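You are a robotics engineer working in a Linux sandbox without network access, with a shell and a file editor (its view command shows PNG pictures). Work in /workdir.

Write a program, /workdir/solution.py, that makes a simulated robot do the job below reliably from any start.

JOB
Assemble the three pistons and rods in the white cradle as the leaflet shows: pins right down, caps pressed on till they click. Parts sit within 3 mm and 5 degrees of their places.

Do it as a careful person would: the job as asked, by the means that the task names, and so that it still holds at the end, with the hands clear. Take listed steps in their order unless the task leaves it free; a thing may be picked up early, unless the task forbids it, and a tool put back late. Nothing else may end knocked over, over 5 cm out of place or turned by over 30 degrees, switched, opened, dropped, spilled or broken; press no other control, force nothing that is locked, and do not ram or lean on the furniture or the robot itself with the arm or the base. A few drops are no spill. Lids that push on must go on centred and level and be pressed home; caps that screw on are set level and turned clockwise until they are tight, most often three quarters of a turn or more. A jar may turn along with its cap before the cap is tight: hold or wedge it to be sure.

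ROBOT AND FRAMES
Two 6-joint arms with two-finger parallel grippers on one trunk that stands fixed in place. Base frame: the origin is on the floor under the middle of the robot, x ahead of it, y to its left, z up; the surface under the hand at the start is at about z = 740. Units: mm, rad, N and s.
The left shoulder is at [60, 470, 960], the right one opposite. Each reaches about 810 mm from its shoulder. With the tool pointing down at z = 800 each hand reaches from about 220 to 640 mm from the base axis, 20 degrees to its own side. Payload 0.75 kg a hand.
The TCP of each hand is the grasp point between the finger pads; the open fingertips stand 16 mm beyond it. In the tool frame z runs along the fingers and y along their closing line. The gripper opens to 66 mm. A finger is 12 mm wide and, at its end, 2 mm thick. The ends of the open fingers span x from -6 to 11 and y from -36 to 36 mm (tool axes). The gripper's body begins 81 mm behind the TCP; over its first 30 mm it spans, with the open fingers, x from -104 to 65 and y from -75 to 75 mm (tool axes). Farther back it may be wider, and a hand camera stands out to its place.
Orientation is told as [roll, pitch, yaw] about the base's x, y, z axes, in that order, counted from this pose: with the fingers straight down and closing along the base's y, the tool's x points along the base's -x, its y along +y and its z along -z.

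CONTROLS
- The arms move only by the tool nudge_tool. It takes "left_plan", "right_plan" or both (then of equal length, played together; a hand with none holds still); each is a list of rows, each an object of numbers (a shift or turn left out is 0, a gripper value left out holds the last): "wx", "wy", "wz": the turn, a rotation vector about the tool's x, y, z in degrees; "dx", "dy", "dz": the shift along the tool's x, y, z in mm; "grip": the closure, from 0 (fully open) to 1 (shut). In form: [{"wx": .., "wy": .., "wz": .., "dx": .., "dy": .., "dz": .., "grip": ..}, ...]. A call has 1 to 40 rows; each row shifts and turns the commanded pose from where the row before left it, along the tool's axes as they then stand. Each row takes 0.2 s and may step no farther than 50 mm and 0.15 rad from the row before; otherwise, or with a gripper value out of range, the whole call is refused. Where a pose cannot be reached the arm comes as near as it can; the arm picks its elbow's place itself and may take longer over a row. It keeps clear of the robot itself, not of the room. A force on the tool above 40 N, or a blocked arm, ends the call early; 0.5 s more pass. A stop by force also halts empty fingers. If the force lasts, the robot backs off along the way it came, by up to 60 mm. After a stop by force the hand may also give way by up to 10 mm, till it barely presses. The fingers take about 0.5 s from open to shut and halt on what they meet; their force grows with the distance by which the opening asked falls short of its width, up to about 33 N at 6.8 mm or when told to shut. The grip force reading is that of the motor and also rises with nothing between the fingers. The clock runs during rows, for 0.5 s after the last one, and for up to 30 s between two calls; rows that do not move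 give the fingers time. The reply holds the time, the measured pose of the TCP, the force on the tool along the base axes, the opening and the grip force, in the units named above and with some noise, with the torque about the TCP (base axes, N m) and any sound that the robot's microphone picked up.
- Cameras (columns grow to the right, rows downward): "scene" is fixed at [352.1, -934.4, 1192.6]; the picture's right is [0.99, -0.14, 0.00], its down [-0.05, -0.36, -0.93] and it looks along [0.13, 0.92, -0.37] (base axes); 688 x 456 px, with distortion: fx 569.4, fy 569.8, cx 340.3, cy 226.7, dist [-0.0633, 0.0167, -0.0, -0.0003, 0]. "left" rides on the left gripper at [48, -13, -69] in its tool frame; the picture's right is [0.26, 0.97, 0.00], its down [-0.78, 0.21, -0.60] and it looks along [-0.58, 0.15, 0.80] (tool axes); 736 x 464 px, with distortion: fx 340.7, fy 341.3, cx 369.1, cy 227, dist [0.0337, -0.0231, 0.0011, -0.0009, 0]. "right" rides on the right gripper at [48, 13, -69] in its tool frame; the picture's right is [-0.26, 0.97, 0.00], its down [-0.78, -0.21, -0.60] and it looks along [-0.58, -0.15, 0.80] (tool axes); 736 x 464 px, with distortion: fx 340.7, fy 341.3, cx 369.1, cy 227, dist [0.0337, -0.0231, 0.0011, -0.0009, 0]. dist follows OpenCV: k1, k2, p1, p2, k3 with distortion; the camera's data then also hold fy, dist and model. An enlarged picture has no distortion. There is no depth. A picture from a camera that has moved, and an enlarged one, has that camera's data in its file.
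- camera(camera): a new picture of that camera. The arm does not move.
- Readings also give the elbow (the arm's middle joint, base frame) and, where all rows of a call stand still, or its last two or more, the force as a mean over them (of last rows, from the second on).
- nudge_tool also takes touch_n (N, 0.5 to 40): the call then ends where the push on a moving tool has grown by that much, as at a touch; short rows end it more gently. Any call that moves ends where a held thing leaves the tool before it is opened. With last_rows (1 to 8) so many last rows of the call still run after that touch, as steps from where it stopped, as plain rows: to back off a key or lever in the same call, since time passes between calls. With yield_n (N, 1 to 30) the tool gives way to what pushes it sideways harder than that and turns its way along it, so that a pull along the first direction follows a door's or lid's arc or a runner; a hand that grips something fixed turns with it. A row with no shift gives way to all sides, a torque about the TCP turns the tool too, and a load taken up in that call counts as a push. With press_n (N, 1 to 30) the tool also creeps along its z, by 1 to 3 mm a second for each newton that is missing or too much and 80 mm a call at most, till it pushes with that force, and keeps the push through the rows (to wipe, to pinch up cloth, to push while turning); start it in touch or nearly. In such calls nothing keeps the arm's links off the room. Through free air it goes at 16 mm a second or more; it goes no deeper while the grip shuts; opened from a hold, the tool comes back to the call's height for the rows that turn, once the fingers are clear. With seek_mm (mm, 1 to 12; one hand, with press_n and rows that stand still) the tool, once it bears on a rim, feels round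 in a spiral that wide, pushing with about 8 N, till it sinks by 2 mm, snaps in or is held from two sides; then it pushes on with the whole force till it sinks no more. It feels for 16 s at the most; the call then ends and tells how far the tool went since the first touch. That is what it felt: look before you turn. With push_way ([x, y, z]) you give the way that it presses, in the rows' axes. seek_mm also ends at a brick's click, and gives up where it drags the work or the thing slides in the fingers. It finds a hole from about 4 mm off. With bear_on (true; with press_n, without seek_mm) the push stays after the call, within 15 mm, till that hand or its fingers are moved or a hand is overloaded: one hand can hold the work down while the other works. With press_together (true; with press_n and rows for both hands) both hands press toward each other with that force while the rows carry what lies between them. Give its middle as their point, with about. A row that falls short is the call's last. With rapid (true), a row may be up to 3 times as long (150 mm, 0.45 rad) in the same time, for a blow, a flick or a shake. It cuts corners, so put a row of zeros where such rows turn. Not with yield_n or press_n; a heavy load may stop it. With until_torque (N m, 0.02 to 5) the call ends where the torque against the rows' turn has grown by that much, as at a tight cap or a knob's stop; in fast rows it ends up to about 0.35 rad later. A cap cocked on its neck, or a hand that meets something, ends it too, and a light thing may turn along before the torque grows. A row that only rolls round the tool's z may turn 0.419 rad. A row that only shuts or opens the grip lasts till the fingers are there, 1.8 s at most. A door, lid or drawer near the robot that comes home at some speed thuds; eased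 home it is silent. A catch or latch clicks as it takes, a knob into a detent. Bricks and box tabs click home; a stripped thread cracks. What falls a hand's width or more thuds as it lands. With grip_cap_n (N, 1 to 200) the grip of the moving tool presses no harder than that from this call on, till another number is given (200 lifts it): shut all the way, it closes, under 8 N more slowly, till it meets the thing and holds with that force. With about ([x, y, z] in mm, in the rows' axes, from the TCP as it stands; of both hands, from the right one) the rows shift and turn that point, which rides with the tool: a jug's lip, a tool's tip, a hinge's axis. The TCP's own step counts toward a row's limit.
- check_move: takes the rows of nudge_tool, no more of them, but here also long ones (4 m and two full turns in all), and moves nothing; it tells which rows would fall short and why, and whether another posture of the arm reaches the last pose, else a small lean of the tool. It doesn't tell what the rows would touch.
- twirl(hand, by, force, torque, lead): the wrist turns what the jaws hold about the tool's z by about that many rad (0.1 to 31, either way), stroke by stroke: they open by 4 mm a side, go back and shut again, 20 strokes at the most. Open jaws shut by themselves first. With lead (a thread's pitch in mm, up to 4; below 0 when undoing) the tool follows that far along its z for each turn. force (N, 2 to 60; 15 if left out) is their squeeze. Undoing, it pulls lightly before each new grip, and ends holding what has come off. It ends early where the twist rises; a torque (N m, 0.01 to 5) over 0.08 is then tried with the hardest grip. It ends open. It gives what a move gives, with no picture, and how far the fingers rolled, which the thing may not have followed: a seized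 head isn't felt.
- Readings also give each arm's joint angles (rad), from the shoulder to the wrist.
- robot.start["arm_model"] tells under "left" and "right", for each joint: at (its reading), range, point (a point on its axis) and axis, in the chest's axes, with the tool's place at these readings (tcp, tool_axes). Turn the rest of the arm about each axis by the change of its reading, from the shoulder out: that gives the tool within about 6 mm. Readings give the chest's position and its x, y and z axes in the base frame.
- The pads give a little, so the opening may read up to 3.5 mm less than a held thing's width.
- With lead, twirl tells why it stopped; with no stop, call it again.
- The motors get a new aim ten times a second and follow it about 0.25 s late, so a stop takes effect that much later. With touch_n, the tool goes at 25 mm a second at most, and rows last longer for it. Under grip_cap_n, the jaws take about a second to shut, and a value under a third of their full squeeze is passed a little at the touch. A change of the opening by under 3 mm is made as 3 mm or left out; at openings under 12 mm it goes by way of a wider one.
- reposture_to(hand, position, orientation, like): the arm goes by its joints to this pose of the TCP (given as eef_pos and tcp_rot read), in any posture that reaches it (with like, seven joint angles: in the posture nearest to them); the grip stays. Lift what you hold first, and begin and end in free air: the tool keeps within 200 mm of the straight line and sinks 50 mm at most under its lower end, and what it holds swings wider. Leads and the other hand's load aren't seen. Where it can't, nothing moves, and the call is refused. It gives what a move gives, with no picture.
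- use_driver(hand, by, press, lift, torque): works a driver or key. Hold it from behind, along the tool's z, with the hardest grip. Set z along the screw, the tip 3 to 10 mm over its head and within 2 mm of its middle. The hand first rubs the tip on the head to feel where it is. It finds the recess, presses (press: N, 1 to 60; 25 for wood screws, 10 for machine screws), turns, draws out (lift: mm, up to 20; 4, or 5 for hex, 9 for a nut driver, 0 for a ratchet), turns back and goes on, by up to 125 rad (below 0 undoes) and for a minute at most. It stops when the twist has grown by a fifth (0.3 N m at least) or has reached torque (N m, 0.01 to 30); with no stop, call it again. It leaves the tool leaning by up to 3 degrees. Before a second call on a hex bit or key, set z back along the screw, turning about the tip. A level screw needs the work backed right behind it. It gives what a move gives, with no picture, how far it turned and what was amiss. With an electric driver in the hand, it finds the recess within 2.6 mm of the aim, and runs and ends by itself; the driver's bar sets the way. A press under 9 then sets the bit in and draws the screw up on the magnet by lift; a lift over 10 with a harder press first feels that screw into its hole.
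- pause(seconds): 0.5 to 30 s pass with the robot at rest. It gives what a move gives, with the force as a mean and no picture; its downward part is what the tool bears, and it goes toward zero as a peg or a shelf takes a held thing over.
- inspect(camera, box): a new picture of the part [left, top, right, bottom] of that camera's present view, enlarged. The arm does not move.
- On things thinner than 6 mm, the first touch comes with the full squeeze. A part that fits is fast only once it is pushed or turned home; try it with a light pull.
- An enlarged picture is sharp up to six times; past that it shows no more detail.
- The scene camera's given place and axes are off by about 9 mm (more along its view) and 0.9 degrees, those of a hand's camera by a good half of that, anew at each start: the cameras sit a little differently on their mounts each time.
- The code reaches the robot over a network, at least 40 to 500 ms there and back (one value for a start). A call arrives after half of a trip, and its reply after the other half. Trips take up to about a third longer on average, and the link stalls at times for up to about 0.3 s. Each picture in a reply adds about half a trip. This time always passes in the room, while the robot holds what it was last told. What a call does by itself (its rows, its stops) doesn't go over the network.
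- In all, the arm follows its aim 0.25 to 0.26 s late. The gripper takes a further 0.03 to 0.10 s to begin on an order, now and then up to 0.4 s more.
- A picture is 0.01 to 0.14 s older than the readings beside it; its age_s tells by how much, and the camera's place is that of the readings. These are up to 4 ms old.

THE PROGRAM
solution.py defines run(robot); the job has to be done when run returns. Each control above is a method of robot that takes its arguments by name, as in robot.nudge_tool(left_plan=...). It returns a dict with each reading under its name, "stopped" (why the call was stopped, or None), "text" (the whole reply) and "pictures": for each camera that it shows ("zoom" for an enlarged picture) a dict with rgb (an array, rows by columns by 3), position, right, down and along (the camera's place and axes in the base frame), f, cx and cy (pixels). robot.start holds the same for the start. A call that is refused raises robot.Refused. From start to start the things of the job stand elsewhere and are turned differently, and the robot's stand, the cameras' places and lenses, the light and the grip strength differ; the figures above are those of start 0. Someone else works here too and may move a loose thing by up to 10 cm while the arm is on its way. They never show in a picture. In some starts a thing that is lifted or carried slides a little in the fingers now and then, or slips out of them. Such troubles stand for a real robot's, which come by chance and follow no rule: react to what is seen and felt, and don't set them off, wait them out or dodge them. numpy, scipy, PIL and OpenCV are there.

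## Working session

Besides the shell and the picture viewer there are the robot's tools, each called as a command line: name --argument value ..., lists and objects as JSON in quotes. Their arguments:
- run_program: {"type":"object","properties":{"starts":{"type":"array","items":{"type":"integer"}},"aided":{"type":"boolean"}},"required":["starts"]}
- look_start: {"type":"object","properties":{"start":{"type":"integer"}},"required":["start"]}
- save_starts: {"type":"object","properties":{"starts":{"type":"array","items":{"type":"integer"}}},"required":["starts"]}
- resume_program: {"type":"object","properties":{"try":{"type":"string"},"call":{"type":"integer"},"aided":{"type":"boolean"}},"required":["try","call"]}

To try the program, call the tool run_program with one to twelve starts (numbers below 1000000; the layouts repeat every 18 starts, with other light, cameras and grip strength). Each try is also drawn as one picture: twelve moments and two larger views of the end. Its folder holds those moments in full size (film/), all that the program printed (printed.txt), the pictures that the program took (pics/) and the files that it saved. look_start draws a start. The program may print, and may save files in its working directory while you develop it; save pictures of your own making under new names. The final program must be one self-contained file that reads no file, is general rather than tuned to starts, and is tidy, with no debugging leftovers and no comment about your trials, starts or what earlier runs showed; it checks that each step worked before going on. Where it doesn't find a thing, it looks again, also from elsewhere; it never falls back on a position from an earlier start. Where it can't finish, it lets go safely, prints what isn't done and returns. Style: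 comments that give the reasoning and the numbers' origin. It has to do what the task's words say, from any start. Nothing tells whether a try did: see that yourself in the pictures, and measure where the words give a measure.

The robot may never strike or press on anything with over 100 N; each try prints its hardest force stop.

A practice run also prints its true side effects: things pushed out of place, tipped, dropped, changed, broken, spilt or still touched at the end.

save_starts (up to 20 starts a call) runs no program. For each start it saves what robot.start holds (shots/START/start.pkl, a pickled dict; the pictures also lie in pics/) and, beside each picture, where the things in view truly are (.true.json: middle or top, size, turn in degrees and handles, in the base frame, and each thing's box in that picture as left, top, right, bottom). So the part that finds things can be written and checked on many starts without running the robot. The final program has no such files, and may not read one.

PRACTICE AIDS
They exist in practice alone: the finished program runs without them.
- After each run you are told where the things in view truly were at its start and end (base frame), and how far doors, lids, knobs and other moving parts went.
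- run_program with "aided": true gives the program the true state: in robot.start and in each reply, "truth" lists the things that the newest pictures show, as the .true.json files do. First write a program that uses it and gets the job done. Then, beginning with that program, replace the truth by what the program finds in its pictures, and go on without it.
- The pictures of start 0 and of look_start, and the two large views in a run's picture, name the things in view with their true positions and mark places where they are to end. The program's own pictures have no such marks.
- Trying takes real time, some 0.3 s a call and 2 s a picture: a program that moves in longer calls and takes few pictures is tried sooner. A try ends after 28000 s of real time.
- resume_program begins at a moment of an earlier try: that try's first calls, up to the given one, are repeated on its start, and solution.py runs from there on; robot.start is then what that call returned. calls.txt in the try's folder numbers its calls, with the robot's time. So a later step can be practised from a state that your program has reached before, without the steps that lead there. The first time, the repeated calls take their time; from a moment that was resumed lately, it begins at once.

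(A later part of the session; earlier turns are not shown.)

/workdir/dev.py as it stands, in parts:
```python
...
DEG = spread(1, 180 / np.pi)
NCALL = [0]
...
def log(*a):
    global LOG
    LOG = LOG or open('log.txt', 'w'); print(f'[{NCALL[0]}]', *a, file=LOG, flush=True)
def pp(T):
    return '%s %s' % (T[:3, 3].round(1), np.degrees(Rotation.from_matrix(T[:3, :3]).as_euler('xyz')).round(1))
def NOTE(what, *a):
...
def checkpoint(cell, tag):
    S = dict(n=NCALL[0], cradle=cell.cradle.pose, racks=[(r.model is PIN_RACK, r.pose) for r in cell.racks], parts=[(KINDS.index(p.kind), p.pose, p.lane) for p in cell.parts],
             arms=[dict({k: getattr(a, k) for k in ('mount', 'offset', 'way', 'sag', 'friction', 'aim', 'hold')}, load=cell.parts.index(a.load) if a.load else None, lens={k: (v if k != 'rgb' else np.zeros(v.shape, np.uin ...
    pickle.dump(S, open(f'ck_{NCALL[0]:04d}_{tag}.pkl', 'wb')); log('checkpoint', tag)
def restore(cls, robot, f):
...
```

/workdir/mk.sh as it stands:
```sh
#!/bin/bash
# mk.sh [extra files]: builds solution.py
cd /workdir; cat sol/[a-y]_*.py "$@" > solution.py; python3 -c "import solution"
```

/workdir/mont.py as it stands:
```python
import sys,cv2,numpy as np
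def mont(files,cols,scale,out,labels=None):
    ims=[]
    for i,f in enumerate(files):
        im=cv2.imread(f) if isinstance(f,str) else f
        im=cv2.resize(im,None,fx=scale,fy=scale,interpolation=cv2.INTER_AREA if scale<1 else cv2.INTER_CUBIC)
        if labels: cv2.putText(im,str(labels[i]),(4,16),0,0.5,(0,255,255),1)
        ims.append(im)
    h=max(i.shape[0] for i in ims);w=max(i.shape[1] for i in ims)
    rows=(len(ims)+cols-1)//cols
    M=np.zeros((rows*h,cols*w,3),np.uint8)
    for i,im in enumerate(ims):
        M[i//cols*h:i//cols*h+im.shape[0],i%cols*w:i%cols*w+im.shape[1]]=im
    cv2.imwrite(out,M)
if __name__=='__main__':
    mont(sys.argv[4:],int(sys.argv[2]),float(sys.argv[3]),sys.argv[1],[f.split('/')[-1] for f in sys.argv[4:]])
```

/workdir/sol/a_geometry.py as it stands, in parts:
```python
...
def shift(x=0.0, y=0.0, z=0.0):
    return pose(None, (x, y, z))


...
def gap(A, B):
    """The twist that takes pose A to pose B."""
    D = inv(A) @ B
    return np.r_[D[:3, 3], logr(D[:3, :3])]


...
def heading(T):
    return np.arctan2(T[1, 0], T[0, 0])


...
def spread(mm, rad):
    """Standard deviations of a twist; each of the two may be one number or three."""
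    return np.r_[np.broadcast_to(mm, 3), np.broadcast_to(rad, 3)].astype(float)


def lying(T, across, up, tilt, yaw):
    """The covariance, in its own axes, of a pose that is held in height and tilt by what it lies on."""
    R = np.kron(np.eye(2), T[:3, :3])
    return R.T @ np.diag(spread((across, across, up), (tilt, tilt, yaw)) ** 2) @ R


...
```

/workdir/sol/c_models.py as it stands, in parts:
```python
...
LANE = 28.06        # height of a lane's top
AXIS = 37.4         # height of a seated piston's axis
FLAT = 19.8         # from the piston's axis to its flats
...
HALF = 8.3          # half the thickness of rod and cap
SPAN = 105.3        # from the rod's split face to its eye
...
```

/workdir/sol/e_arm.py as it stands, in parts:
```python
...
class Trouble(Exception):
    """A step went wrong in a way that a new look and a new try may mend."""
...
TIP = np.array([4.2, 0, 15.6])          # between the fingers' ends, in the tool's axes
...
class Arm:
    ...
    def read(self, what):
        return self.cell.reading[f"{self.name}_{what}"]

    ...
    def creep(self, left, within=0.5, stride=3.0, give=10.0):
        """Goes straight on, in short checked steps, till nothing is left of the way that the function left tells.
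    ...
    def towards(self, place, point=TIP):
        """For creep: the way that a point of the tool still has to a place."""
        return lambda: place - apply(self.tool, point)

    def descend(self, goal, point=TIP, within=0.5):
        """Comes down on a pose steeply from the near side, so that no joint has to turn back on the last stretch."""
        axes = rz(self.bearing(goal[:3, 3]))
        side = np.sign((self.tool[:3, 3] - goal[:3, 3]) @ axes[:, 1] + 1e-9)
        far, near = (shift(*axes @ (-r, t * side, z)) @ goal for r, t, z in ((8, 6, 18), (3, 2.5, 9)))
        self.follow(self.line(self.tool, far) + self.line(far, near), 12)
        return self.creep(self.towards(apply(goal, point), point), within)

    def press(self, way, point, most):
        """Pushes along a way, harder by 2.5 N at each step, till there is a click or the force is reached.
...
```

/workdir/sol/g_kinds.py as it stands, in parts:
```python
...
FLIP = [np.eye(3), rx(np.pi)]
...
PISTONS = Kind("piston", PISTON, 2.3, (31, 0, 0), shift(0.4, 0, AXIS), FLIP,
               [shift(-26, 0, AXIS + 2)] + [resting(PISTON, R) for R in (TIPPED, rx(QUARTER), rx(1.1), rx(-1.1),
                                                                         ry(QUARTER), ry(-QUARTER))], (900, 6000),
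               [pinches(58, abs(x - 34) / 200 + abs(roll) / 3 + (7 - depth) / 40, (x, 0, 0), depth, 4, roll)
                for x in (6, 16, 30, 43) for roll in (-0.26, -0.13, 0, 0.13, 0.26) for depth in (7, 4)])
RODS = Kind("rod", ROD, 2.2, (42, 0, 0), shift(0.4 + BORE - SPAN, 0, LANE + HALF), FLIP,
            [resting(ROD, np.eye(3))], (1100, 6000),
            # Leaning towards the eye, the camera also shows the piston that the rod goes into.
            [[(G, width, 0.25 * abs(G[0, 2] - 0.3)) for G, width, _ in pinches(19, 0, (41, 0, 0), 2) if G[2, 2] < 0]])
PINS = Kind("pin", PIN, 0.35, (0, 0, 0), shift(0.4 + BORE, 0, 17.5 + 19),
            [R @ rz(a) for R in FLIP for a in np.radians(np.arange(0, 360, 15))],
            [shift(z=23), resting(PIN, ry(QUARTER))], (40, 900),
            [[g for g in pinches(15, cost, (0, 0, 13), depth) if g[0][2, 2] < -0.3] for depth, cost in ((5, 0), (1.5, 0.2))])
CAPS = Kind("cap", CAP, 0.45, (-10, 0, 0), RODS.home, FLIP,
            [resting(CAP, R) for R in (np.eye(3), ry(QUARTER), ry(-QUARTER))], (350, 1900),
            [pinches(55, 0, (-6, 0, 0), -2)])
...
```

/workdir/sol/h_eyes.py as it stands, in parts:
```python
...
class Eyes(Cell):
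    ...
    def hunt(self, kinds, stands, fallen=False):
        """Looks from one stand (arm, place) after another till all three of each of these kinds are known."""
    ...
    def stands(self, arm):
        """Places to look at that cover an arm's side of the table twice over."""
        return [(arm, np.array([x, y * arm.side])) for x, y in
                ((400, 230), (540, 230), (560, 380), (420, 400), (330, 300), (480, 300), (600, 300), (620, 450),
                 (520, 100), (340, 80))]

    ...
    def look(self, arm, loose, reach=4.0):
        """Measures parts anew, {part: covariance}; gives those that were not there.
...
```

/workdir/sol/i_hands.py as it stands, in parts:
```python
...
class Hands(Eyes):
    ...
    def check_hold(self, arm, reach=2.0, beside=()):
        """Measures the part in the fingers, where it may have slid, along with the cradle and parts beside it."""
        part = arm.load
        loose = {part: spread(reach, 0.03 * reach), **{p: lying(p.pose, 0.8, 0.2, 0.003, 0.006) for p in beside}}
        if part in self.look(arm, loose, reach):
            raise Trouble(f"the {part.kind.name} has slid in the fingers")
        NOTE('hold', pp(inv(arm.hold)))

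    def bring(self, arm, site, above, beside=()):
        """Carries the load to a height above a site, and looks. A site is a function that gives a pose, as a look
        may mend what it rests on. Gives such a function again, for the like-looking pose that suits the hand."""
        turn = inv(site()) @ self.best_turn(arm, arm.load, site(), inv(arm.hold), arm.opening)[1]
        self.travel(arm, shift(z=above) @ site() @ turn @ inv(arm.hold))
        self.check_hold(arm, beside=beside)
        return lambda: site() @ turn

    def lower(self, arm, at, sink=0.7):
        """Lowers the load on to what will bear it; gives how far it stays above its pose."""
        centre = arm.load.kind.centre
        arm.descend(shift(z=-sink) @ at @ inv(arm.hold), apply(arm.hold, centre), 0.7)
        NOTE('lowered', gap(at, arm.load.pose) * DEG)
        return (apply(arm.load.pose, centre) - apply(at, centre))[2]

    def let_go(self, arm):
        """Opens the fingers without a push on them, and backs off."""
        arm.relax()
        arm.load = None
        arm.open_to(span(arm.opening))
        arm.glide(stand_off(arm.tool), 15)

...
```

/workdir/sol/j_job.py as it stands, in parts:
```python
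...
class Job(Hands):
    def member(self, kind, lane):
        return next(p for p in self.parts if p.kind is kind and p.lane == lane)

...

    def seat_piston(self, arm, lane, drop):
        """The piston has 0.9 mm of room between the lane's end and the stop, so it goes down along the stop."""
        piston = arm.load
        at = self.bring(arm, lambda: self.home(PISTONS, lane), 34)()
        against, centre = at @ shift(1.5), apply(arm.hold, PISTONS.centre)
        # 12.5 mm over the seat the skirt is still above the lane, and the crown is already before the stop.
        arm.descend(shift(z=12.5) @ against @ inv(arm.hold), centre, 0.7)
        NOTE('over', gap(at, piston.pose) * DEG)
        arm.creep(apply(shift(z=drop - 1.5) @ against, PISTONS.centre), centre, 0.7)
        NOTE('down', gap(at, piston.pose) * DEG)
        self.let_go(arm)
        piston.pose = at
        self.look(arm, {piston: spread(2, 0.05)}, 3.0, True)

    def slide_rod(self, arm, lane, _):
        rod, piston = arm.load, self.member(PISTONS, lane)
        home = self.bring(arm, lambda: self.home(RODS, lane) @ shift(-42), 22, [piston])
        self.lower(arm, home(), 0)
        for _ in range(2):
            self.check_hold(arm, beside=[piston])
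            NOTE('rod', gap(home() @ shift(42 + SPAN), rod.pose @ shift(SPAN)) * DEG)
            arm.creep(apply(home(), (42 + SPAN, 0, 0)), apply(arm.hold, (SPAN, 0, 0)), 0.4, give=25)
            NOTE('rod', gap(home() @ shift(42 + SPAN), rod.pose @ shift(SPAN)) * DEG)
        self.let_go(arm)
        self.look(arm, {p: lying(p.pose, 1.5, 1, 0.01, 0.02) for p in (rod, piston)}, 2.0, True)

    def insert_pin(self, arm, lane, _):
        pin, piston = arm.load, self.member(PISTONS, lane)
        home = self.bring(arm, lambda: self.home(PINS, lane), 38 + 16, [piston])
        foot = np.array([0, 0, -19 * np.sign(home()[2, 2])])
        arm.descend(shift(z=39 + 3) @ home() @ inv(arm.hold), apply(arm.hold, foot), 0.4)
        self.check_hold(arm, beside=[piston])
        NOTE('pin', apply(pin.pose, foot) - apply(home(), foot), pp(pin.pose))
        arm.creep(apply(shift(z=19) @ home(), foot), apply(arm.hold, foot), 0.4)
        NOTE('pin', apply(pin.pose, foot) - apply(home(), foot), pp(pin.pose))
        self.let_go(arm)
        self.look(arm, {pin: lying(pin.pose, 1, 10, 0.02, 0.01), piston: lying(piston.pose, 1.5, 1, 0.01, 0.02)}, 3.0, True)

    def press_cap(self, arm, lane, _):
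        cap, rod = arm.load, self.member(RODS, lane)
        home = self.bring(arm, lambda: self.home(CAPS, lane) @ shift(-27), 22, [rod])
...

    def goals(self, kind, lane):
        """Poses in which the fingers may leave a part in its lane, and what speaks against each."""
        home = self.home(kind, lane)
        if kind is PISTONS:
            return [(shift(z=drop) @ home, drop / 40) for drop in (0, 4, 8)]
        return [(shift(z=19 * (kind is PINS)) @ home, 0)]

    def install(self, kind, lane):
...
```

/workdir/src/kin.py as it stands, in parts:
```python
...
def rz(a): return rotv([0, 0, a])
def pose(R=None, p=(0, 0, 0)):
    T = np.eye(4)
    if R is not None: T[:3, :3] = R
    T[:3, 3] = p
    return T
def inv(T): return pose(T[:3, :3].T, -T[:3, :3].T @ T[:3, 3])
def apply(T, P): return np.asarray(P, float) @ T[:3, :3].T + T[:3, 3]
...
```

```bash
cd /workdir && sed -i 's/AXIS = 37.4 /AXIS = 37.7 /' sol/c_models.py && python3 - <<'E'
f='sol/j_job.py'
s=open(f).read()
a=s.index('    def seat_piston(');b=s.index('    def goals(')
s=s[:a]+'''    def seat_piston(self, arm, lane, drop):
        """The piston has 1.5 mm of room between the lane's end and the stop, so it goes down along the stop."""
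        piston = arm.load
        at = self.bring(arm, lambda: self.home(PISTONS, lane), 34)()
        against, centre = at @ shift(1.5), apply(arm.hold, PISTONS.centre)
        # 12.5 mm over the seat the skirt is still above the lane, and the crown is already before the stop.
        arm.descend(shift(z=12.5) @ against @ inv(arm.hold), centre, 0.7)
        NOTE('over', gap(at, piston.pose) * DEG)
        arm.creep(arm.towards(apply(shift(z=drop - 1.5) @ against, PISTONS.centre), centre), 0.7)
        NOTE('down', gap(at, piston.pose) * DEG)
        self.let_go(arm)
        piston.pose = at
        self.look(arm, {piston: spread(2, 0.05)}, 3.0)

    def flatten(self, part):
        """Lays a rod or cap flat on its lane, as the lane does with the real one."""
        T = inv(self.cradle.pose) @ part.pose
        part.pose = self.cradle.pose @ pose(rz(heading(T)) @ FLIP[int(T[2, 2] < 0)], (*T[:2, 3], LANE + HALF))

    def check_flat(self, arm, beside):
        part = arm.load
        self.flatten(part)
        loose = {part: lying(part.pose, 1.5, 0.4, 0.01, 0.02), beside: lying(beside.pose, 0.8, 0.2, 0.003, 0.006)}
        if part in self.look(arm, loose, 2.0):
            raise Trouble(f"the {part.kind.name} has slid in the fingers")

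    def slide(self, arm, point, place):
        """Slides the load over the lane till a point of it is over a place; gives how far off it ends."""
        point, height = apply(arm.hold, point), apply(arm.tool, TIP)[2]

        def left():
            return np.r_[(place - apply(arm.tool, point))[:2], height - apply(arm.tool, TIP)[2]]

        return np.linalg.norm(arm.creep(left, 0.4, 4.0, 25.0)[:2])

    def review(self, arm, place, loose):
        self.face(arm, place, 0, 0.1, 190)
        return self.look(arm, loose, 2.5)

    def slide_rod(self, arm, lane, _):
        rod, piston, eye = arm.load, self.member(PISTONS, lane), (SPAN, 0, 0)
        self.lower(arm, self.bring(arm, lambda: self.home(RODS, lane) @ shift(-42), 22)(), 0)
        self.flatten(rod)
        arm.hold = inv(arm.tool) @ rod.pose
        for _ in range(3):
            self.slide(arm, eye, apply(self.home(RODS, lane) @ shift(-7), eye))
            self.check_flat(arm, piston)
            miss = self.slide(arm, eye, apply(self.home(RODS, lane), eye))
            NOTE('rod', apply(inv(self.home(RODS, lane)) @ rod.pose, eye) - eye, pp(rod.pose))
            if miss < 0.9:
                break
        self.let_go(arm)
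        self.flatten(rod)
        self.look(arm, {p: lying(p.pose, 1.5, 0.3, 0.005, 0.02) for p in (rod, piston)}, 2.0)
        NOTE('rod', apply(inv(self.home(RODS, lane)) @ rod.pose, eye) - eye, pp(rod.pose))
        self.review(arm, apply(rod.pose, (70, 0, 0)), {p: lying(p.pose, 1.5, 0.3, 0.005, 0.02) for p in (rod, piston)})
        NOTE('rod', apply(inv(self.home(RODS, lane)) @ rod.pose, eye) - eye, pp(rod.pose))

    def insert_pin(self, arm, lane, _):
        pin, piston = arm.load, self.member(PISTONS, lane)
        home = self.bring(arm, lambda: self.home(PINS, lane), 40 + 16, [piston])
        foot = np.array([0, 0, -19 * np.sign(home()[2, 2])])
        arm.descend(shift(z=40 + 4) @ home() @ inv(arm.hold), apply(arm.hold, foot), 0.6)
        self.check_hold(arm, beside=[piston])
        NOTE('pin', apply(pin.pose, foot) - apply(home(), foot), pp(pin.pose))
        for height in (41, 17):
            arm.creep(arm.towards(apply(shift(z=height) @ home(), foot), apply(arm.hold, foot)), 0.4)
            NOTE('pin', apply(pin.pose, foot) - apply(home(), foot), pp(pin.pose))
        self.let_go(arm)
        self.look(arm, {pin: lying(pin.pose, 1, 10, 0.02, 0.01), piston: lying(piston.pose, 1.5, 1, 0.01, 0.02)}, 3.0)

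    def press_cap(self, arm, lane, _):
        cap, rod, face = arm.load, self.member(RODS, lane), (0, 0, 0)
        self.lower(arm, self.bring(arm, lambda: self.home(CAPS, lane) @ shift(-30), 22, [rod])(), 0.5)
        self.check_flat(arm, rod)
        for x in (-22, 0):
            self.slide(arm, face, apply(self.home(CAPS, lane), (x, 0, 0)))
            NOTE('cap', pp(inv(self.home(CAPS, lane)) @ cap.pose))
        checkpoint(self, 'prepress')
        arm.press(self.home(CAPS, lane)[:3, 0], arm.hold[:3, 3], 30)
        NOTE('cap', pp(inv(self.home(CAPS, lane)) @ cap.pose))
        self.let_go(arm)
        self.flatten(cap)
        self.look(arm, {p: lying(p.pose, 1.5, 0.5, 0.01, 0.02) for p in (rod, cap)}, 2.0)

'''+s[b:]
open(f,'w').write(s)
E
cat > exp.py <<'E'
def run(robot):
    cell=restore(Job,robot,'/workdir/runs/024_start0/ck_0219_piston-1.pkl'); t0=time.time()
    for kind,lane in ((RODS,1),(RODS,-1),(RODS,0),(PINS,1)):
        for i in range(3):
            try: cell.install(kind,lane); break
            except Trouble as t:
                print(t); log('TROUBLE',t); cell.hunt([kind],cell.stands(cell.arms[1]))
        checkpoint(cell,f'{kind.name}{lane}'); print(NCALL,round(time.time()-t0))
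E
./mk.sh dev.py exp.py
```

```text
(no output)
```

resume_program --try "024_start0" --call 219

```text
start 0: the program crashed; ended at 631 s after 331 calls; force stops 0; side effects: pr rod is still touched; picture: runs/028_start0/film.png
truly, at the start (base frame, mm): piston middle [571.0, 422.0, 779.0], turned -83.0 degrees; connecting rod middle [641.0, -169.0, 748.0], turned -83.0 degrees; gudgeon pin middle [445.0, 344.0, 763.0], turned -83.0 degrees; piston middle [582.0, 332.0, 779.0], turned -83.0 degrees; connecting rod middle [696.0, -252.0, 748.0], turned -97.0 degrees; gudgeon pin middle [451.0, 296.0, 763.0], turned -83.0 degrees; piston middle [593.0, 243.0, 779.0], turned -83.0 degrees; connecting rod middle [640.0, -374.0, 748.0], turned -62.0 degrees; gudgeon pin middle [457.0, 249.0, 763.0], turned -83.0 degrees; big-end cap middle [388.0, -166.0, 748.0], turned -94.0 degrees; big-end cap middle [579.0, -249.0, 748.0], turned -90.0 degrees; big-end cap middle [518.0, -374.0, 748.0], turned -107.0 degrees
truly, at the end (base frame, mm): piston middle [649.0, -53.0, 779.0], turned -83.0 degrees; connecting rod middle [566.0, 118.0, 778.0], turned -84.0 degrees; gudgeon pin middle [445.0, 344.0, 763.0], turned -83.0 degrees; piston middle [628.0, 126.0, 779.0], turned -83.0 degrees; connecting rod middle [587.0, -61.0, 778.0], turned -83.0 degrees; gudgeon pin middle [451.0, 296.0, 763.0], turned -83.0 degrees; piston middle [637.0, 38.0, 779.0], turned -83.0 degrees; connecting rod middle [301.0, 372.0, 1005.0], turned -107.0 degrees; gudgeon pin middle [457.0, 249.0, 763.0], turned -83.0 degrees; big-end cap middle [388.0, -166.0, 748.0], turned -94.0 degrees; big-end cap middle [579.0, -249.0, 748.0], turned -90.0 degrees;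 big-end cap middle [518.0, -374.0, 748.0], turned -107.0 degrees
[303] 144
[392] 255
  TEXT 422 ["left hand out of reach, approached as far as the arm can: row 22 (row 22: the arm would meet the robot's body; short by 5.0 mm and 0.017 rad)"]
  TEXT 424 ["left hand out of reach, approached as far as the arm can: row 1 (row 1: the arm would meet the robot's body; short by 23.0 mm and 0.052 rad)"]
  TEXT 426 ["left hand out of reach, approached as far as the arm can: row 1 (row 1: the arm would meet the robot's body; short by 5.0 mm and 0.0 rad)"]
  TEXT 427 ["left hand out of reach, approached as far as the arm can: row 1 (row 1: the arm would meet the robot's body; short by 9.0 mm and 0.0 rad)"]
the fingers did not close on the rod as they should
the rod has slid in the fingers
the rod is not where it was
Traceback (most recent call last):
  File "solution.py", line 1563, in run
    checkpoint(cell,f'{kind.name}{lane}'); print(NCALL,round(time.time()-t0))
    ~~~~~~~~~~^^^^^^^^^^^^^^^^^^^^^^^^^^^
  File "solution.py", line 1543, in checkpoint
    arms=[dict({k: getattr(a, k) for k in ('mount', 'offset', 'way', 'sag', 'friction', 'aim', 'hold')}, load=cell.parts.index(a.load) if a.load else None, lens={k: (v if k != 'rgb' else np.zeros(v.shape, np.uint8)) for k, v in a.lens.items()}) for a in cell.arms])
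                                                                                                              ~~~~~~~~~~~~~~~~^^^^^^^^
ValueError: <<run_path>.Part object at 0x7f1f17925130> is not in list
```

```bash
cd /workdir; cat runs/028_start0/log.txt | grep -v ' rec \|look cradle\|checkp' | cut -c1-170 | sed -n 14,200p
```

```text
[235]   creep [ 0.    1.81 -3.72] [ 0.24 -0.42 -4.62] 3.1
[236]   creep [ 0.   -0.   -3.23] [ 0.03 -0.61 -2.23] 3.6
[237]   creep [ 0.   -0.   -1.56] [ 0.01 -0.41 -1.64] 4.5
[238]   creep [ 0.   -0.   -1.15] [-0.13 -0.41 -1.63] 5.5
[239]   creep [-0.   -0.   -1.14] [-0.22 -0.44 -1.44] 6.2
[240]   creep [-0.   -0.   -1.01] [-0.4  -0.39 -1.34] 7.0
[241]   creep [-0.   -0.   -0.93] [-0.47 -0.42 -1.34] 7.7
[242]   creep [-0.   -0.   -0.94] [-1.4  -0.34 -1.23] 8.2
[242] lowered [ 0.85  0.96 -0.26  0.28 -1.07  0.29]
[247] look rod share 0.79 shown 841 [469.7  15.7 776.7] [-0.5  0.   7.1] moved [ 1.3   0.98 -0.24 -0.53  0.14  0.58] sd [0.88 0.19 0.46 0.61 0.3  0.2 ]
[247] plan rod 1 0.96 left x 42 z -2 lean 25 roll  0 [-82.3  88.2  36.4] [0. 0. 0.]
[251] look rod share 0.86 shown 1288 [469.3  15.6 776.9] [-0.4  0.   7.2] moved [-0.39  0.    0.19  0.17 -0.    0.19] sd [0.34 0.14 0.35 0.43 0.25 0.15]
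[254]   creep [ 1.45  1.2  -2.08] [ 2.4   2.48 -3.93] -0.4
[255]   creep [ 0.95  1.29 -1.85] [ 1.29  1.99 -1.93] -0.2
[256]   creep [ 0.9   1.39 -1.35] [-0.32  0.12 -0.71] -0.7
[256] at grasp [-0.14  0.32 -0.71] [-0.48 -0.38 -0.58 -0.21  0.34 -0.19]
[257] shut 19.0 [-0.45 -0.28 -0.48 -0.25  0.46 -0.14]
[259] look rod share 0.74 shown 546 [470.4  15.4 812.2] [-0.  -0.5  6.5] moved [-0.48  0.38 -0.43  0.   -0.99 -0.63] sd [0.95 0.29 0.35 0.7  0.38 0.39]
[259] hold [39.8  0.3 13.7] [-180.    24.  -179.3]
[261] look rod share 0.78 shown 555 [474.  105.5 799.9] [ 0.5 -0.5  6.3] moved [-0.05 -0.2   0.22  0.15 -0.06  0.11] sd [0.8  0.23 0.37 0.64 0.36 0.34]
[261] hold [39.9  0.4 13.6] [-179.7   23.9 -179.3]
[263]   creep [ 0.   -1.03 -2.37] [ 1.56 -3.08 -8.  ] 0.7
[264]   creep [ 0.   -1.02 -3.25] [ 1.88 -2.37 -5.51] 1.6
[265]   creep [ 1.38 -1.33 -3.14] [ 2.14 -0.89 -1.61] 1.1
[266]   creep [ 1.49 -0.62 -1.13] [-0.35 -0.7  -1.12] 1.7
[267]   creep [-0.   -0.49 -0.79] [-0.43 -0.76 -1.12] 2.6
[268]   creep [-0.   -0.53 -0.79] [-0.55 -0.98 -1.13] 3.6
[269]   creep [-0.   -0.69 -0.79] [-0.55 -1.15 -1.03] 4.5
[270]   creep [-0.  -0.8 -0. ] [-0.63 -1.09 -1.04] 4.8
[271]   creep [-0.   -0.76 -0.  ] [-0.63 -1.09 -1.04] 5.1
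[272]   creep [-0.   -0.76 -0.  ] [-0.71 -1.15 -1.04] 5.4
[272] lowered [ 1.32  0.17  0.49  0.26 -0.74  0.21]
[273]   creep [2.69 7.57 0.  ] [22.1  21.59 -0.09] 4.4
[274]   creep [ 3.24  3.39 -0.  ] [18.27 18.4  -0.06] 4.1
[275]   creep [ 2.11  2.81 -0.  ] [16.5  16.78  0.05] 5.2
[276]   creep [3.04 3.78 0.  ] [12.52 12.66 -0.04] 4.3
[277]   creep [ 1.74  2.26 -0.  ] [10.43 10.63  0.08] 4.2
[278]   creep [2.35 2.84 0.  ] [8.   8.25 0.49] 4.5
[279]   creep [2.61 3.05 0.  ] [5.   4.97 0.49] 4.0
[280]   creep [2.31 2.37 0.  ] [3.43 3.3  0.61] 5.0
[281]   creep [2.4  2.31 0.  ] [0.76 0.57 0.42] 4.5
[282]   creep [0.53 0.4  0.  ] [0.53 0.38 0.42] 4.9
[283]   creep [0.37 0.27 0.  ] [0.53 0.38 0.42] 5.4
[284]   creep [0.37 0.27 0.  ] [-0.87 -0.96  0.32] 3.9
[285]   creep [-0.   -5.65  0.  ] [-0.83 -1.3   0.31] -0.3
[286]   creep [-0.   -0.91  0.  ] [-0.89 -1.69  0.3 ] -1.2
[287]   creep [-0.   -1.18  0.  ] [-0.8  -1.78  0.3 ] -2.0
[289] look rod share 0.75 shown 630 [508.7 108.3 777.6] [ 0.3 -0.3  5.8] moved [ 0.59  0.62  0.16  0.13 -0.25 -0.66] sd [0.49 0.15 0.23 0.4  0.33 0.23]
[289] look piston share 0.55 shown 741 [596.2 117.  778.6] [ 0.  -0.2  6.1] moved [ 0.03  0.03 -0.    0.   -0.02 -0.  ] sd [0.58 0.38 0.17 0.17 0.16 0.31]
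[290]   creep [1.73 6.72 0.  ] [3.38 3.02 0.  ] 5.7
[291]   creep [2.36 2.11 0.  ] [0.45 1.24 0.22] 5.5
[292]   creep [0.31 0.87 0.  ] [-0.19  0.42  0.22] 5.2
[293]   creep [-0.    0.29  0.  ] [-0.13  0.34  0.22] 5.4
[294]   creep [-0.    0.24  0.  ] [-0.5  -0.17  0.32] 5.0
[294] rod [ 0.48 -0.21  0.27] [513.2 108.8 777.3] [ 0.2 -0.2  5.7]
[299] look rod share 0.79 shown 1211 [513.9 109.  777.4] [ 0.2 -0.1  5.5] moved [ 0.7   0.09  0.    0.02 -0.07 -0.23] sd [0.29 0.16 0.24 0.24 0.23 0.13]
[299] look piston share 0.71 shown 2309 [596.  118.5 778.7] [ 0.2 -0.3  6.2] moved [ 0.57  1.42  0.11  0.04 -0.12  0.06] sd [0.39 0.16 0.23 0.23 0.21 0.3 ]
[299] rod [ 0.61 -1.98  0.13] [513.3 108.7 777.4] [ 0.2 -0.1  5.5]
[303] look rod share 0.79 shown 1046 [513.  108.6 777.4] [ 0.2 -0.1  5.5] moved [-0.31 -0.06 -0.03 -0.    0.02 -0.01] sd [0.18 0.19 0.27 0.27 0.19 0.14]
[303] look piston share 0.80 shown 3110 [595.8 118.6 778.8] [ 0.1 -0.3  6.1] moved [ 0.39  0.16  0.01  0.02  0.04 -0.23] sd [0.22 0.15 0.25 0.25 0.22 0.27]
[303] rod [-0.08 -2.13  0.07] [512.9 108.9 777.7] [ 0.1 -0.1  5.6]
[303] placed [-0.07 -0.53 -0.02] [512.9 108.9 777.7] [ 0.1 -0.1  5.6]
[303] plan rod -1 1.0 right x 42 z -2 lean 25 roll  0 [-83.5 -90.6  36.4] [0. 0. 0.]
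[305] look rod share 0.74 shown 492 [ 638.6 -250.6  747. ] [ 0.1  0.4 -7.3] moved [ 0.44  0.86 -1.    0.03  0.15 -0.19] sd [0.56 0.24 0.81 0.68 0.36 0.24]
[307]   creep [ 1.68 -0.76 -1.4 ] [ 2.96 -2.54 -3.29] 0.3
[308]   creep [ 1.28 -1.78 -1.88] [ 2.    0.28 -1.37] 0.2
[309]   creep [ 1.4   0.   -0.96] [0.79 0.7  0.24] -0.2
[310]   creep [0.55 0.   0.  ] [-0.01  0.39  0.44] -0.4
[310] at grasp [-0.14  0.36  0.44] [-0.17 -0.39  0.53 -0.18  0.69  0.06]
[311] shut 19.2 [-0.36 -0.49  0.38 -0.07  0.7   0.07]
[313] look rod share 0.78 shown 489 [ 641.5 -251.5  779.8] [-0.4 -0.3 -6.8] moved [ 1.15 -0.32 -1.05 -0.68 -1.35  0.34] sd [0.22 0.1  0.24 0.65 0.27 0.22]
[313] hold [38.3 -0.1 14.2] [179.3  23.6 179.3]
[315] look rod share 0.77 shown 490 [491.6 -74.2 803.9] [-0.4 -0.5  6.8] moved [ 0.47 -0.54  0.1  -0.48  0.18 -0.11] sd [0.79 0.29 0.47 0.66 0.34 0.29]
[315] hold [37.7 -0.1 14.8] [178.7  23.9 179.2]
[317]   creep [ 0.    1.3  -2.07] [ 1.99  5.53 -9.67] 1.2
[318]   creep [ 0.59  1.61 -3.45] [ 2.01  2.94 -5.88] 0.6
[319]   creep [ 1.08  0.   -1.74] [ 2.02  2.87 -3.01] -0.2
[320]   creep [ 1.55  1.57 -0.  ] [-0.23  2.54 -3.08] 0.4
[321]   creep [-0.    1.78 -2.16] [-0.16 -0.88 -0.1 ] -1.2
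[321] lowered [-0.35  0.54  0.03 -0.31 -0.1   0.37]
[322]   creep [ 3.17 -7.58  0.  ] [ 25.18 -19.8   -0.22] 3.7
[323]   creep [ 2.98 -3.54 -0.  ] [ 22.64 -16.81  -1.07] 4.4
[324]   creep [ 3.61 -2.88 -1.07] [ 17.71 -15.68  -0.2 ] 4.3
[325]   creep [ 1.85 -4.07 -0.  ] [ 15.59 -12.74  -0.26] 4.8
[326]   creep [ 2.91 -3.46 -0.  ] [13.   -9.48 -0.01] 5.1
[327]   creep [ 3.48 -2.52 -0.  ] [ 9.71 -7.36  0.04] 5.5
[328]   creep [ 3.36 -2.71  0.  ] [ 5.48 -4.8  -0.1 ] 4.9
[329]   creep [ 2.31 -2.48 -0.  ] [ 2.42 -2.68 -0.06] 4.5
[330]   creep [ 1.69 -1.88 -0.  ] [-0.25 -0.82  0.08] 3.8
[331]   creep [-0.   -0.57  0.  ] [-0.33 -0.76 -0.01] 4.0
[332]   creep [-0.   -0.53 -0.  ] [-0.33 -0.76 -0.01] 4.3
[333]   creep [-0.   -0.53 -0.  ] [-0.26 -0.69 -0.01] 4.6
[334]   creep [-0.   -0.48 -0.  ] [-0.54 -0.72 -0.2 ] 4.7
[335]   creep [-0.  -0.5 -0. ] [-0.54 -0.72 -0.2 ] 5.0
[336]   creep [-0.  -0.5 -0. ] [-0.54 -0.72 -0.2 ] 5.3
[338] look rod share 0.81 shown 588 [524.4 -71.  777.1] [-0.  -0.4  7.1] moved [ 0.27 -0.05  0.17 -0.05 -0.34 -0.22] sd [0.56 0.17 0.24 0.4  0.2  0.19]
[338] look piston share 0.58 shown 951 [613.5 -60.2 778.6] [0.1 0.  6.5] moved [-0.22  0.04 -0.02  0.01  0.    0.01] sd [0.6  0.32 0.17 0.17 0.16 0.3 ]
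[339]   creep [ 2.62 -1.9   0.  ] [ 3.63 -2.87  0.41] 1.4
[340]   creep [ 2.54 -2.01  0.  ] [ 0.92 -1.52  0.34] 1.6
[341]   creep [ 0.64 -1.07  0.  ] [ 0.36 -0.98  0.15] 2.0
[342]   creep [ 0.25 -0.68  0.  ] [ 0.05 -0.74  0.16] 2.2
[343]   creep [ 0.   -0.52  0.  ] [-0.58 -0.76  0.07] 2.0
[344]   creep [-0.   -0.53  0.  ] [-1.04 -0.42 -0.01] 1.8
[345]   creep [-0.   -0.29 -0.  ] [-1.04 -0.42 -0.01] 1.9
[346]   creep [-0.   -0.29 -0.  ] [-1.42 -0.05 -0.19] 1.6
[346] rod [1.17 0.8  1.09] [531.7 -70.  777.4] [ 0.2 -0.4  7.3]
[347]   creep [-2.45  6.76  0.  ] [-7.32  3.34  0.13] 5.0
[348]   creep [-4.87  2.12  0.  ] [-3.74  1.28  0.39] 6.2
[349]   creep [-2.62  0.89  0.  ] [-1.01 -0.15  0.45] 5.9
[350]   creep [-0.71 -0.    0.  ] [-0.66 -0.66  0.26] 6.0
[351]   creep [-0.46 -0.    0.  ] [ 0.17 -1.03  0.45] 5.5
[352]   creep [ 0.   -6.26  0.  ] [ 0.31 -1.2   0.45] 2.5
[353]   creep [ 0.   -0.84  0.  ] [ 0.29 -1.32  0.47] 2.1
[354]   creep [ 0.   -0.93  0.  ] [ 0.29 -1.32  0.47] 1.7
[355]   creep [ 0.   -0.93  0.  ] [ 0.28 -1.38  0.38] 1.2
[357] look rod share 0.80 shown 606 [522.5 -71.  777.2] [ 0.1 -0.3  7. ] moved [-0.14  0.48  0.16  0.1  -0.35 -0.59] sd [0.62 0.16 0.24 0.39 0.18 0.2 ]
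[357] look piston share 0.58 shown 1007 [613.2 -59.9 778.7] [0.2 0.1 6.5] moved [-0.02  0.12  0.    0.    0.01  0.04] sd [0.62 0.34 0.18 0.17 0.16 0.3 ]
[358]   creep [ 2.22 -1.53  0.  ] [ 8.34 -4.35 -0.56] 4.0
[359]   creep [ 6.12 -2.82 -0.  ] [ 3.16 -0.93 -0.91] 4.4
[360]   creep [ 2.21 -0.65 -0.64] [-0.33  1.05 -0.77] 2.6
[361]   creep [-0.    6.21 -0.54] [-0.64  1.32 -0.87] -1.4
[362]   creep [-0.    0.93 -0.61] [-0.58  1.27 -0.78] -1.8
[363]   creep [-0.    0.89 -0.54] [-0.68  1.28 -0.67] -2.4
[364]   creep [-0.    0.89 -0.47] [-0.78  1.29 -0.58] -3.0
[365]   creep [-0.    0.91 -0.  ] [-0.78  1.29 -0.58] -3.5
[366]   creep [-0.    0.91 -0.  ] [-1.29  1.22 -0.58] -4.4
[366] rod [ 1.75 -0.33  0.8 ] [532.3 -69.9 778.1] [-0.3  0.2  6.6]
[367]   creep [-2.41  1.64  0.  ] [-7.78  5.24  0.61] 3.5
[368]   creep [-5.37  3.6   0.  ] [-2.79  2.07  0.97] 4.1
[369]   creep [-1.95  1.45  0.  ] [-1.48  0.99  0.86] 4.8
[370]   creep [-1.03  0.7   0.  ] [-0.48  0.6   0.95] 5.0
[371]   creep [-0.34  0.42  0.  ] [-0.25  0.43  0.95] 5.3
[372]   creep [-0.   0.3  0. ] [-0.25  0.43  0.95] 5.4
[373]   creep [-0.   0.3  0. ] [-0.06  0.04  1.05] 5.2
[375] look rod share 0.78 shown 601 [523.3 -70.8 777.1] [-0.  -0.3  6.7] moved [-0.32 -0.45  0.11 -0.03 -0.34  0.27] sd [0.63 0.16 0.23 0.38 0.18 0.2 ]
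[375] look piston share 0.60 shown 941 [613.2 -60.2 778.6] [0.1 0.1 6.4] moved [-0.07  0.    0.    0.    0.    0.  ] sd [0.63 0.34 0.18 0.17 0.16 0.3 ]
[376]   creep [ 3.01 -7.44  0.  ] [ 6.83 -4.47 -0.31] 7.6
[377]   creep [ 4.78 -3.13 -0.  ] [ 4.81 -2.74 -0.13] 10.6
[378]   creep [ 3.37 -1.92 -0.  ] [ 1.16 -0.27  0.01] 10.1
[379]   creep [ 0.81 -0.    0.  ] [-1.44  1.37 -0.05] 7.7
[380]   creep [-0.    6.45 -0.  ] [-1.87  1.53 -0.05] 3.7
[381]   creep [-0.    1.07 -0.  ] [-2.18  1.63 -0.16] 2.9
[382]   creep [-0.    1.14 -0.  ] [-2.13  2.   -0.16] 2.1
[383]   creep [-0.   1.4 -0. ] [-2.05  2.12 -0.17] 1.3
[383] rod [ 2.87 -0.68  0.  ] [533.2 -69.5 777.8] [-0.3  0.5  6.3]
[388] look rod share 0.87 shown 870 [532.4 -69.4 776.9] [-0.  -0.1  6.1] moved [-0.74  0.17  0.01 -0.02 -0.08 -0.23] sd [0.29 0.17 0.25 0.26 0.22 0.15]
[388] look piston share 0.67 shown 2565 [613.7 -60.1 778.6] [ 0.1 -0.   6.2] moved [ 0.6  -0.27  0.02  0.02 -0.07 -0.23] sd [0.4  0.16 0.24 0.24 0.21 0.3 ]
[388] rod [ 1.53 -0.58  0.15] [533.3 -69.5 776.4] [-0.1 -0.2  6.1]
[392] look rod share 0.87 shown 613 [533.2 -69.5 776.4] [-0.  -0.2  6. ] moved [-0.06  0.01  0.01  0.03 -0.   -0.06] sd [0.31 0.29 0.29 0.27 0.26 0.23]
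[392] look piston share 0.68 shown 3115 [615.  -60.5 778.2] [ 0.1 -0.1  6.3] moved [ 0.5  -0.23 -0.02 -0.02  0.04  0.12] sd [0.27 0.16 0.25 0.24 0.21 0.29]
[392] rod [ 0.97 -0.49  0.17] [533.1 -69.3 776.6] [ 0.  -0.2  6.1]
[392] placed [ 0.97 -0.04  0.02] [533.1 -69.3 776.6] [ 0.  -0.2  6.1]
[392] plan rod 0 0.52 right x 42 z -2 lean 15 roll  0 [-335.8   -0.     8.3] [0. 0. 0.]
[394] look rod share 0.79 shown 455 [ 587.3 -400.5  747.5] [ 0.   0.5 27.4] moved [ 1.23 -0.34 -0.69 -0.    0.44 -0.04] sd [0.41 0.19 0.92 0.73 0.4  0.2 ]
[396]   creep [ 0.    0.77 -2.18] [ 3.09  3.03 -5.15] -0.9
[397]   creep [ 1.87  1.48 -0.  ] [ 1.14  1.75 -5.63] -0.4
[398]   creep [ 0.    0.98 -3.45] [ 0.66  0.57 -4.37] 1.4
[399]   creep [ 0.47  0.   -3.06] [1.66 0.41 0.06] 0.5
[400]   creep [1.16 0.   0.  ] [0.59 0.76 0.47] 0.3
[401]   creep [0.   0.53 0.  ] [-0.42  0.14  0.08] 0.3
[401] at grasp [-0.44  0.07  0.08] [-0.42 -0.23  0.19  0.09  0.33 -0.11]
[402] shut 19.0 [-0.46 -0.09  0.32  0.22  0.35 -0.11]
[404] look rod share 0.82 shown 506 [ 586.7 -400.9  778.7] [-0.4  0.2 27.5] moved [ 0.18 -0.14 -1.59 -0.31 -0.84  0.04] sd [0.18 0.12 0.32 0.63 0.24 0.16]
[404] hold [41.6  0.  15.2] [179.7  14.2 179.9]
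[406] look rod share 0.84 shown 463 [271.4  -8.9 774.9] [-0.3 -0.3  6.5] moved [-0.05  0.02  0.04 -0.23  0.07 -0.02] sd [0.18 0.11 0.31 0.69 0.23 0.17]
[406] hold [41.6 -0.  15.2] [179.4  14.2 179.8]
[408]   creep [ 1.46  1.09 -1.68] [ 3.15  3.   -5.38] -0.6
[409]   creep [ 0.    0.82 -2.02] [ 3.42  1.88 -3.79] -0.3
[410]   creep [ 1.96  0.79 -2.11] [ 2.05  1.71 -1.49] 0.2
[411]   creep [ 1.43  1.2  -1.05] [ 0.63  0.92 -1.17] 0.9
[412]   creep [ 0.44  0.64 -0.82] [-0.31  0.59 -0.86] 1.1
[413]   creep [-0.    0.42 -0.  ] [-0.31  0.59 -0.86] 1.3
[414]   creep [-0.    0.42 -0.  ] [-0.82 -0.57 -1.16] 0.8
[415]   creep [-0.   -0.   -0.81] [-0.82 -0.79 -1.16] 1.3
[416]   creep [-0.   -0.   -0.81] [-0.9  -0.84 -1.06] 1.7
[416] lowered [-0.16  1.05  0.15 -0.08 -0.29  0.23]
[420] look rod share 0.81 shown 475 [270.6  -5.9 748.1] [-0.2 -0.   6.5] moved [ 0.18  0.95  0.06 -0.27  0.11  0.16] sd [0.31 0.16 0.64 1.12 0.33 0.17]
[420] plan rod 0 0.76 left x 42 z -1 lean 45 roll  0 [-83.9  -0.3  36.4] [0. 0. 0.]
[423] look rod share 0.71 shown 625 [270.8  -6.5 747.5] [-0.2  0.   6.4] moved [ 0.06 -0.56 -0.54  0.02  0.03 -0.06] sd [0.44 0.11 0.3  0.5  0.3  0.24]
[425]   creep [ 0.    1.76 -2.26] [ 10.91  35.14 -45.21] 2.8
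[426]   creep [ 1.09  3.51 -4.52] [ 10.91  35.14 -45.21] 8.6
[427]   creep [ 1.64  5.27 -6.78] [ 10.91  35.14 -45.21] 17.4
[427] at grasp [ 36.57   4.08 -45.21] [ -6.18  -0.33 -57.92  -0.61   0.94   0.44]
[428] shut 0.0 [ -6.34   0.57 -58.07  -0.88   0.76   0.27]
[428] TROUBLE the fingers did not close on the rod as they should
[428] plan rod 0 0.68 left x 42 z -2 lean 40 roll  0 [-83.9  -0.3  36.4] [0. 0. 0.]
[430] look rod share 0.80 shown 665 [271.1  -5.5 747.2] [-0.2  0.1  6.6] moved [ 0.47  0.94 -0.34  0.05  0.1   0.21] sd [0.62 0.12 0.57 0.52 0.27 0.16]
```

View /workdir/runs/028_start0/film.png

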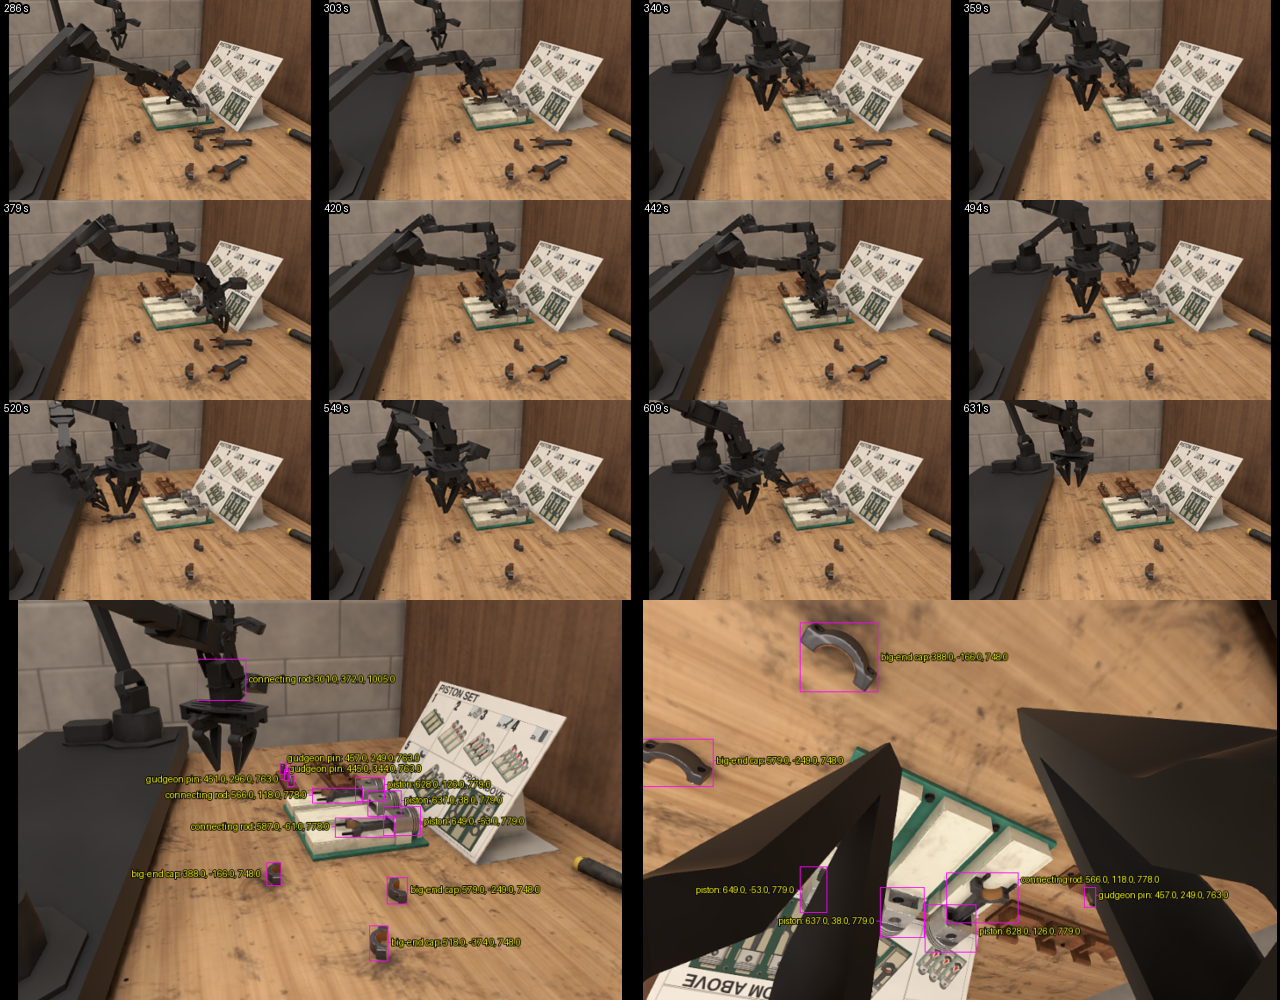

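```bash
cd /workdir && grep 'look cradle' runs/028_start0/log.txt | cut -c1-120 | head -12; R=runs/028_start0; ls $R | grep o0[23] | tr '\n' ' '; python3 mont.py /tmp/m.jpg 2 1 $R/o0289_look_1.jpg $R/o0299_look_1.jpg $R/o0303_look_1.jpg $R/o0392_look_1.jpg
```

```text
[231] look cradle share 0.83 shown 864 [604.9  30.3 740.9] [ 0.  -0.1  6.5] moved  sd 
[247] look cradle share 0.89 shown 3173 [605.1  30.3 741.1] [-0.  -0.2  6.5] moved  sd 
[251] look cradle share 0.91 shown 3818 [605.1  30.  741.1] [-0.  -0.2  6.4] moved  sd 
[259] look cradle share 0.80 shown 1230 [604.9  29.3 741. ] [ 0.1 -0.1  6.3] moved  sd 
[261] look cradle share 0.82 shown 1014 [604.9  29.1 741.2] [ 0.1 -0.1  6.3] moved  sd 
[289] look cradle share 0.81 shown 859 [604.9  29.2 740.9] [ 0.1 -0.1  6.3] moved  sd 
[299] look cradle share 0.74 shown 2596 [604.3  29.3 740.7] [ 0.2 -0.   6.3] moved  sd 
[303] look cradle share 0.85 shown 3803 [603.9  29.1 741. ] [ 0.1 -0.1  6.4] moved  sd 
[315] look cradle share 0.65 shown 711 [603.9  29.4 741.4] [ 0.1 -0.1  6.4] moved  sd 
[338] look cradle share 0.80 shown 475 [603.7  29.9 740.6] [ 0.  -0.   6.5] moved  sd 
[357] look cradle share 0.79 shown 494 [603.4  30.  740.7] [0.  0.  6.4] moved  sd 
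[375] look cradle share 0.80 shown 487 [603.6  29.8 740.6] [0.  0.  6.3] moved  sd 
o0221_look_0.jpg o0229_look_0.jpg o0231_look_0.jpg o0247_look_0.jpg o0247_look_1.jpg o0251_look_0.jpg o0251_look_1.jpg o0259_look_0.jpg o0261_look_0.jpg o0289_look_0.jpg o0289_look_1.jpg o0299_look_0.jpg o0299_look_1.jpg o0299_look_2.jpg o0303_look_0.jpg o0303_look_1.jpg o0303_look_2.jpg o0305_look_0.jpg o0313_look_0.jpg o0315_look_0.jpg o0338_look_0.jpg o0338_look_1.jpg o0357_look_0.jpg o0357_look_1.jpg o0375_look_0.jpg o0375_look_1.jpg o0388_look_0.jpg o0388_look_1.jpg o0388_look_2.jpg o0392_look_0.jpg o0392_look_1.jpg o0392_look_2.jpg o0394_look_0.jpg 
```

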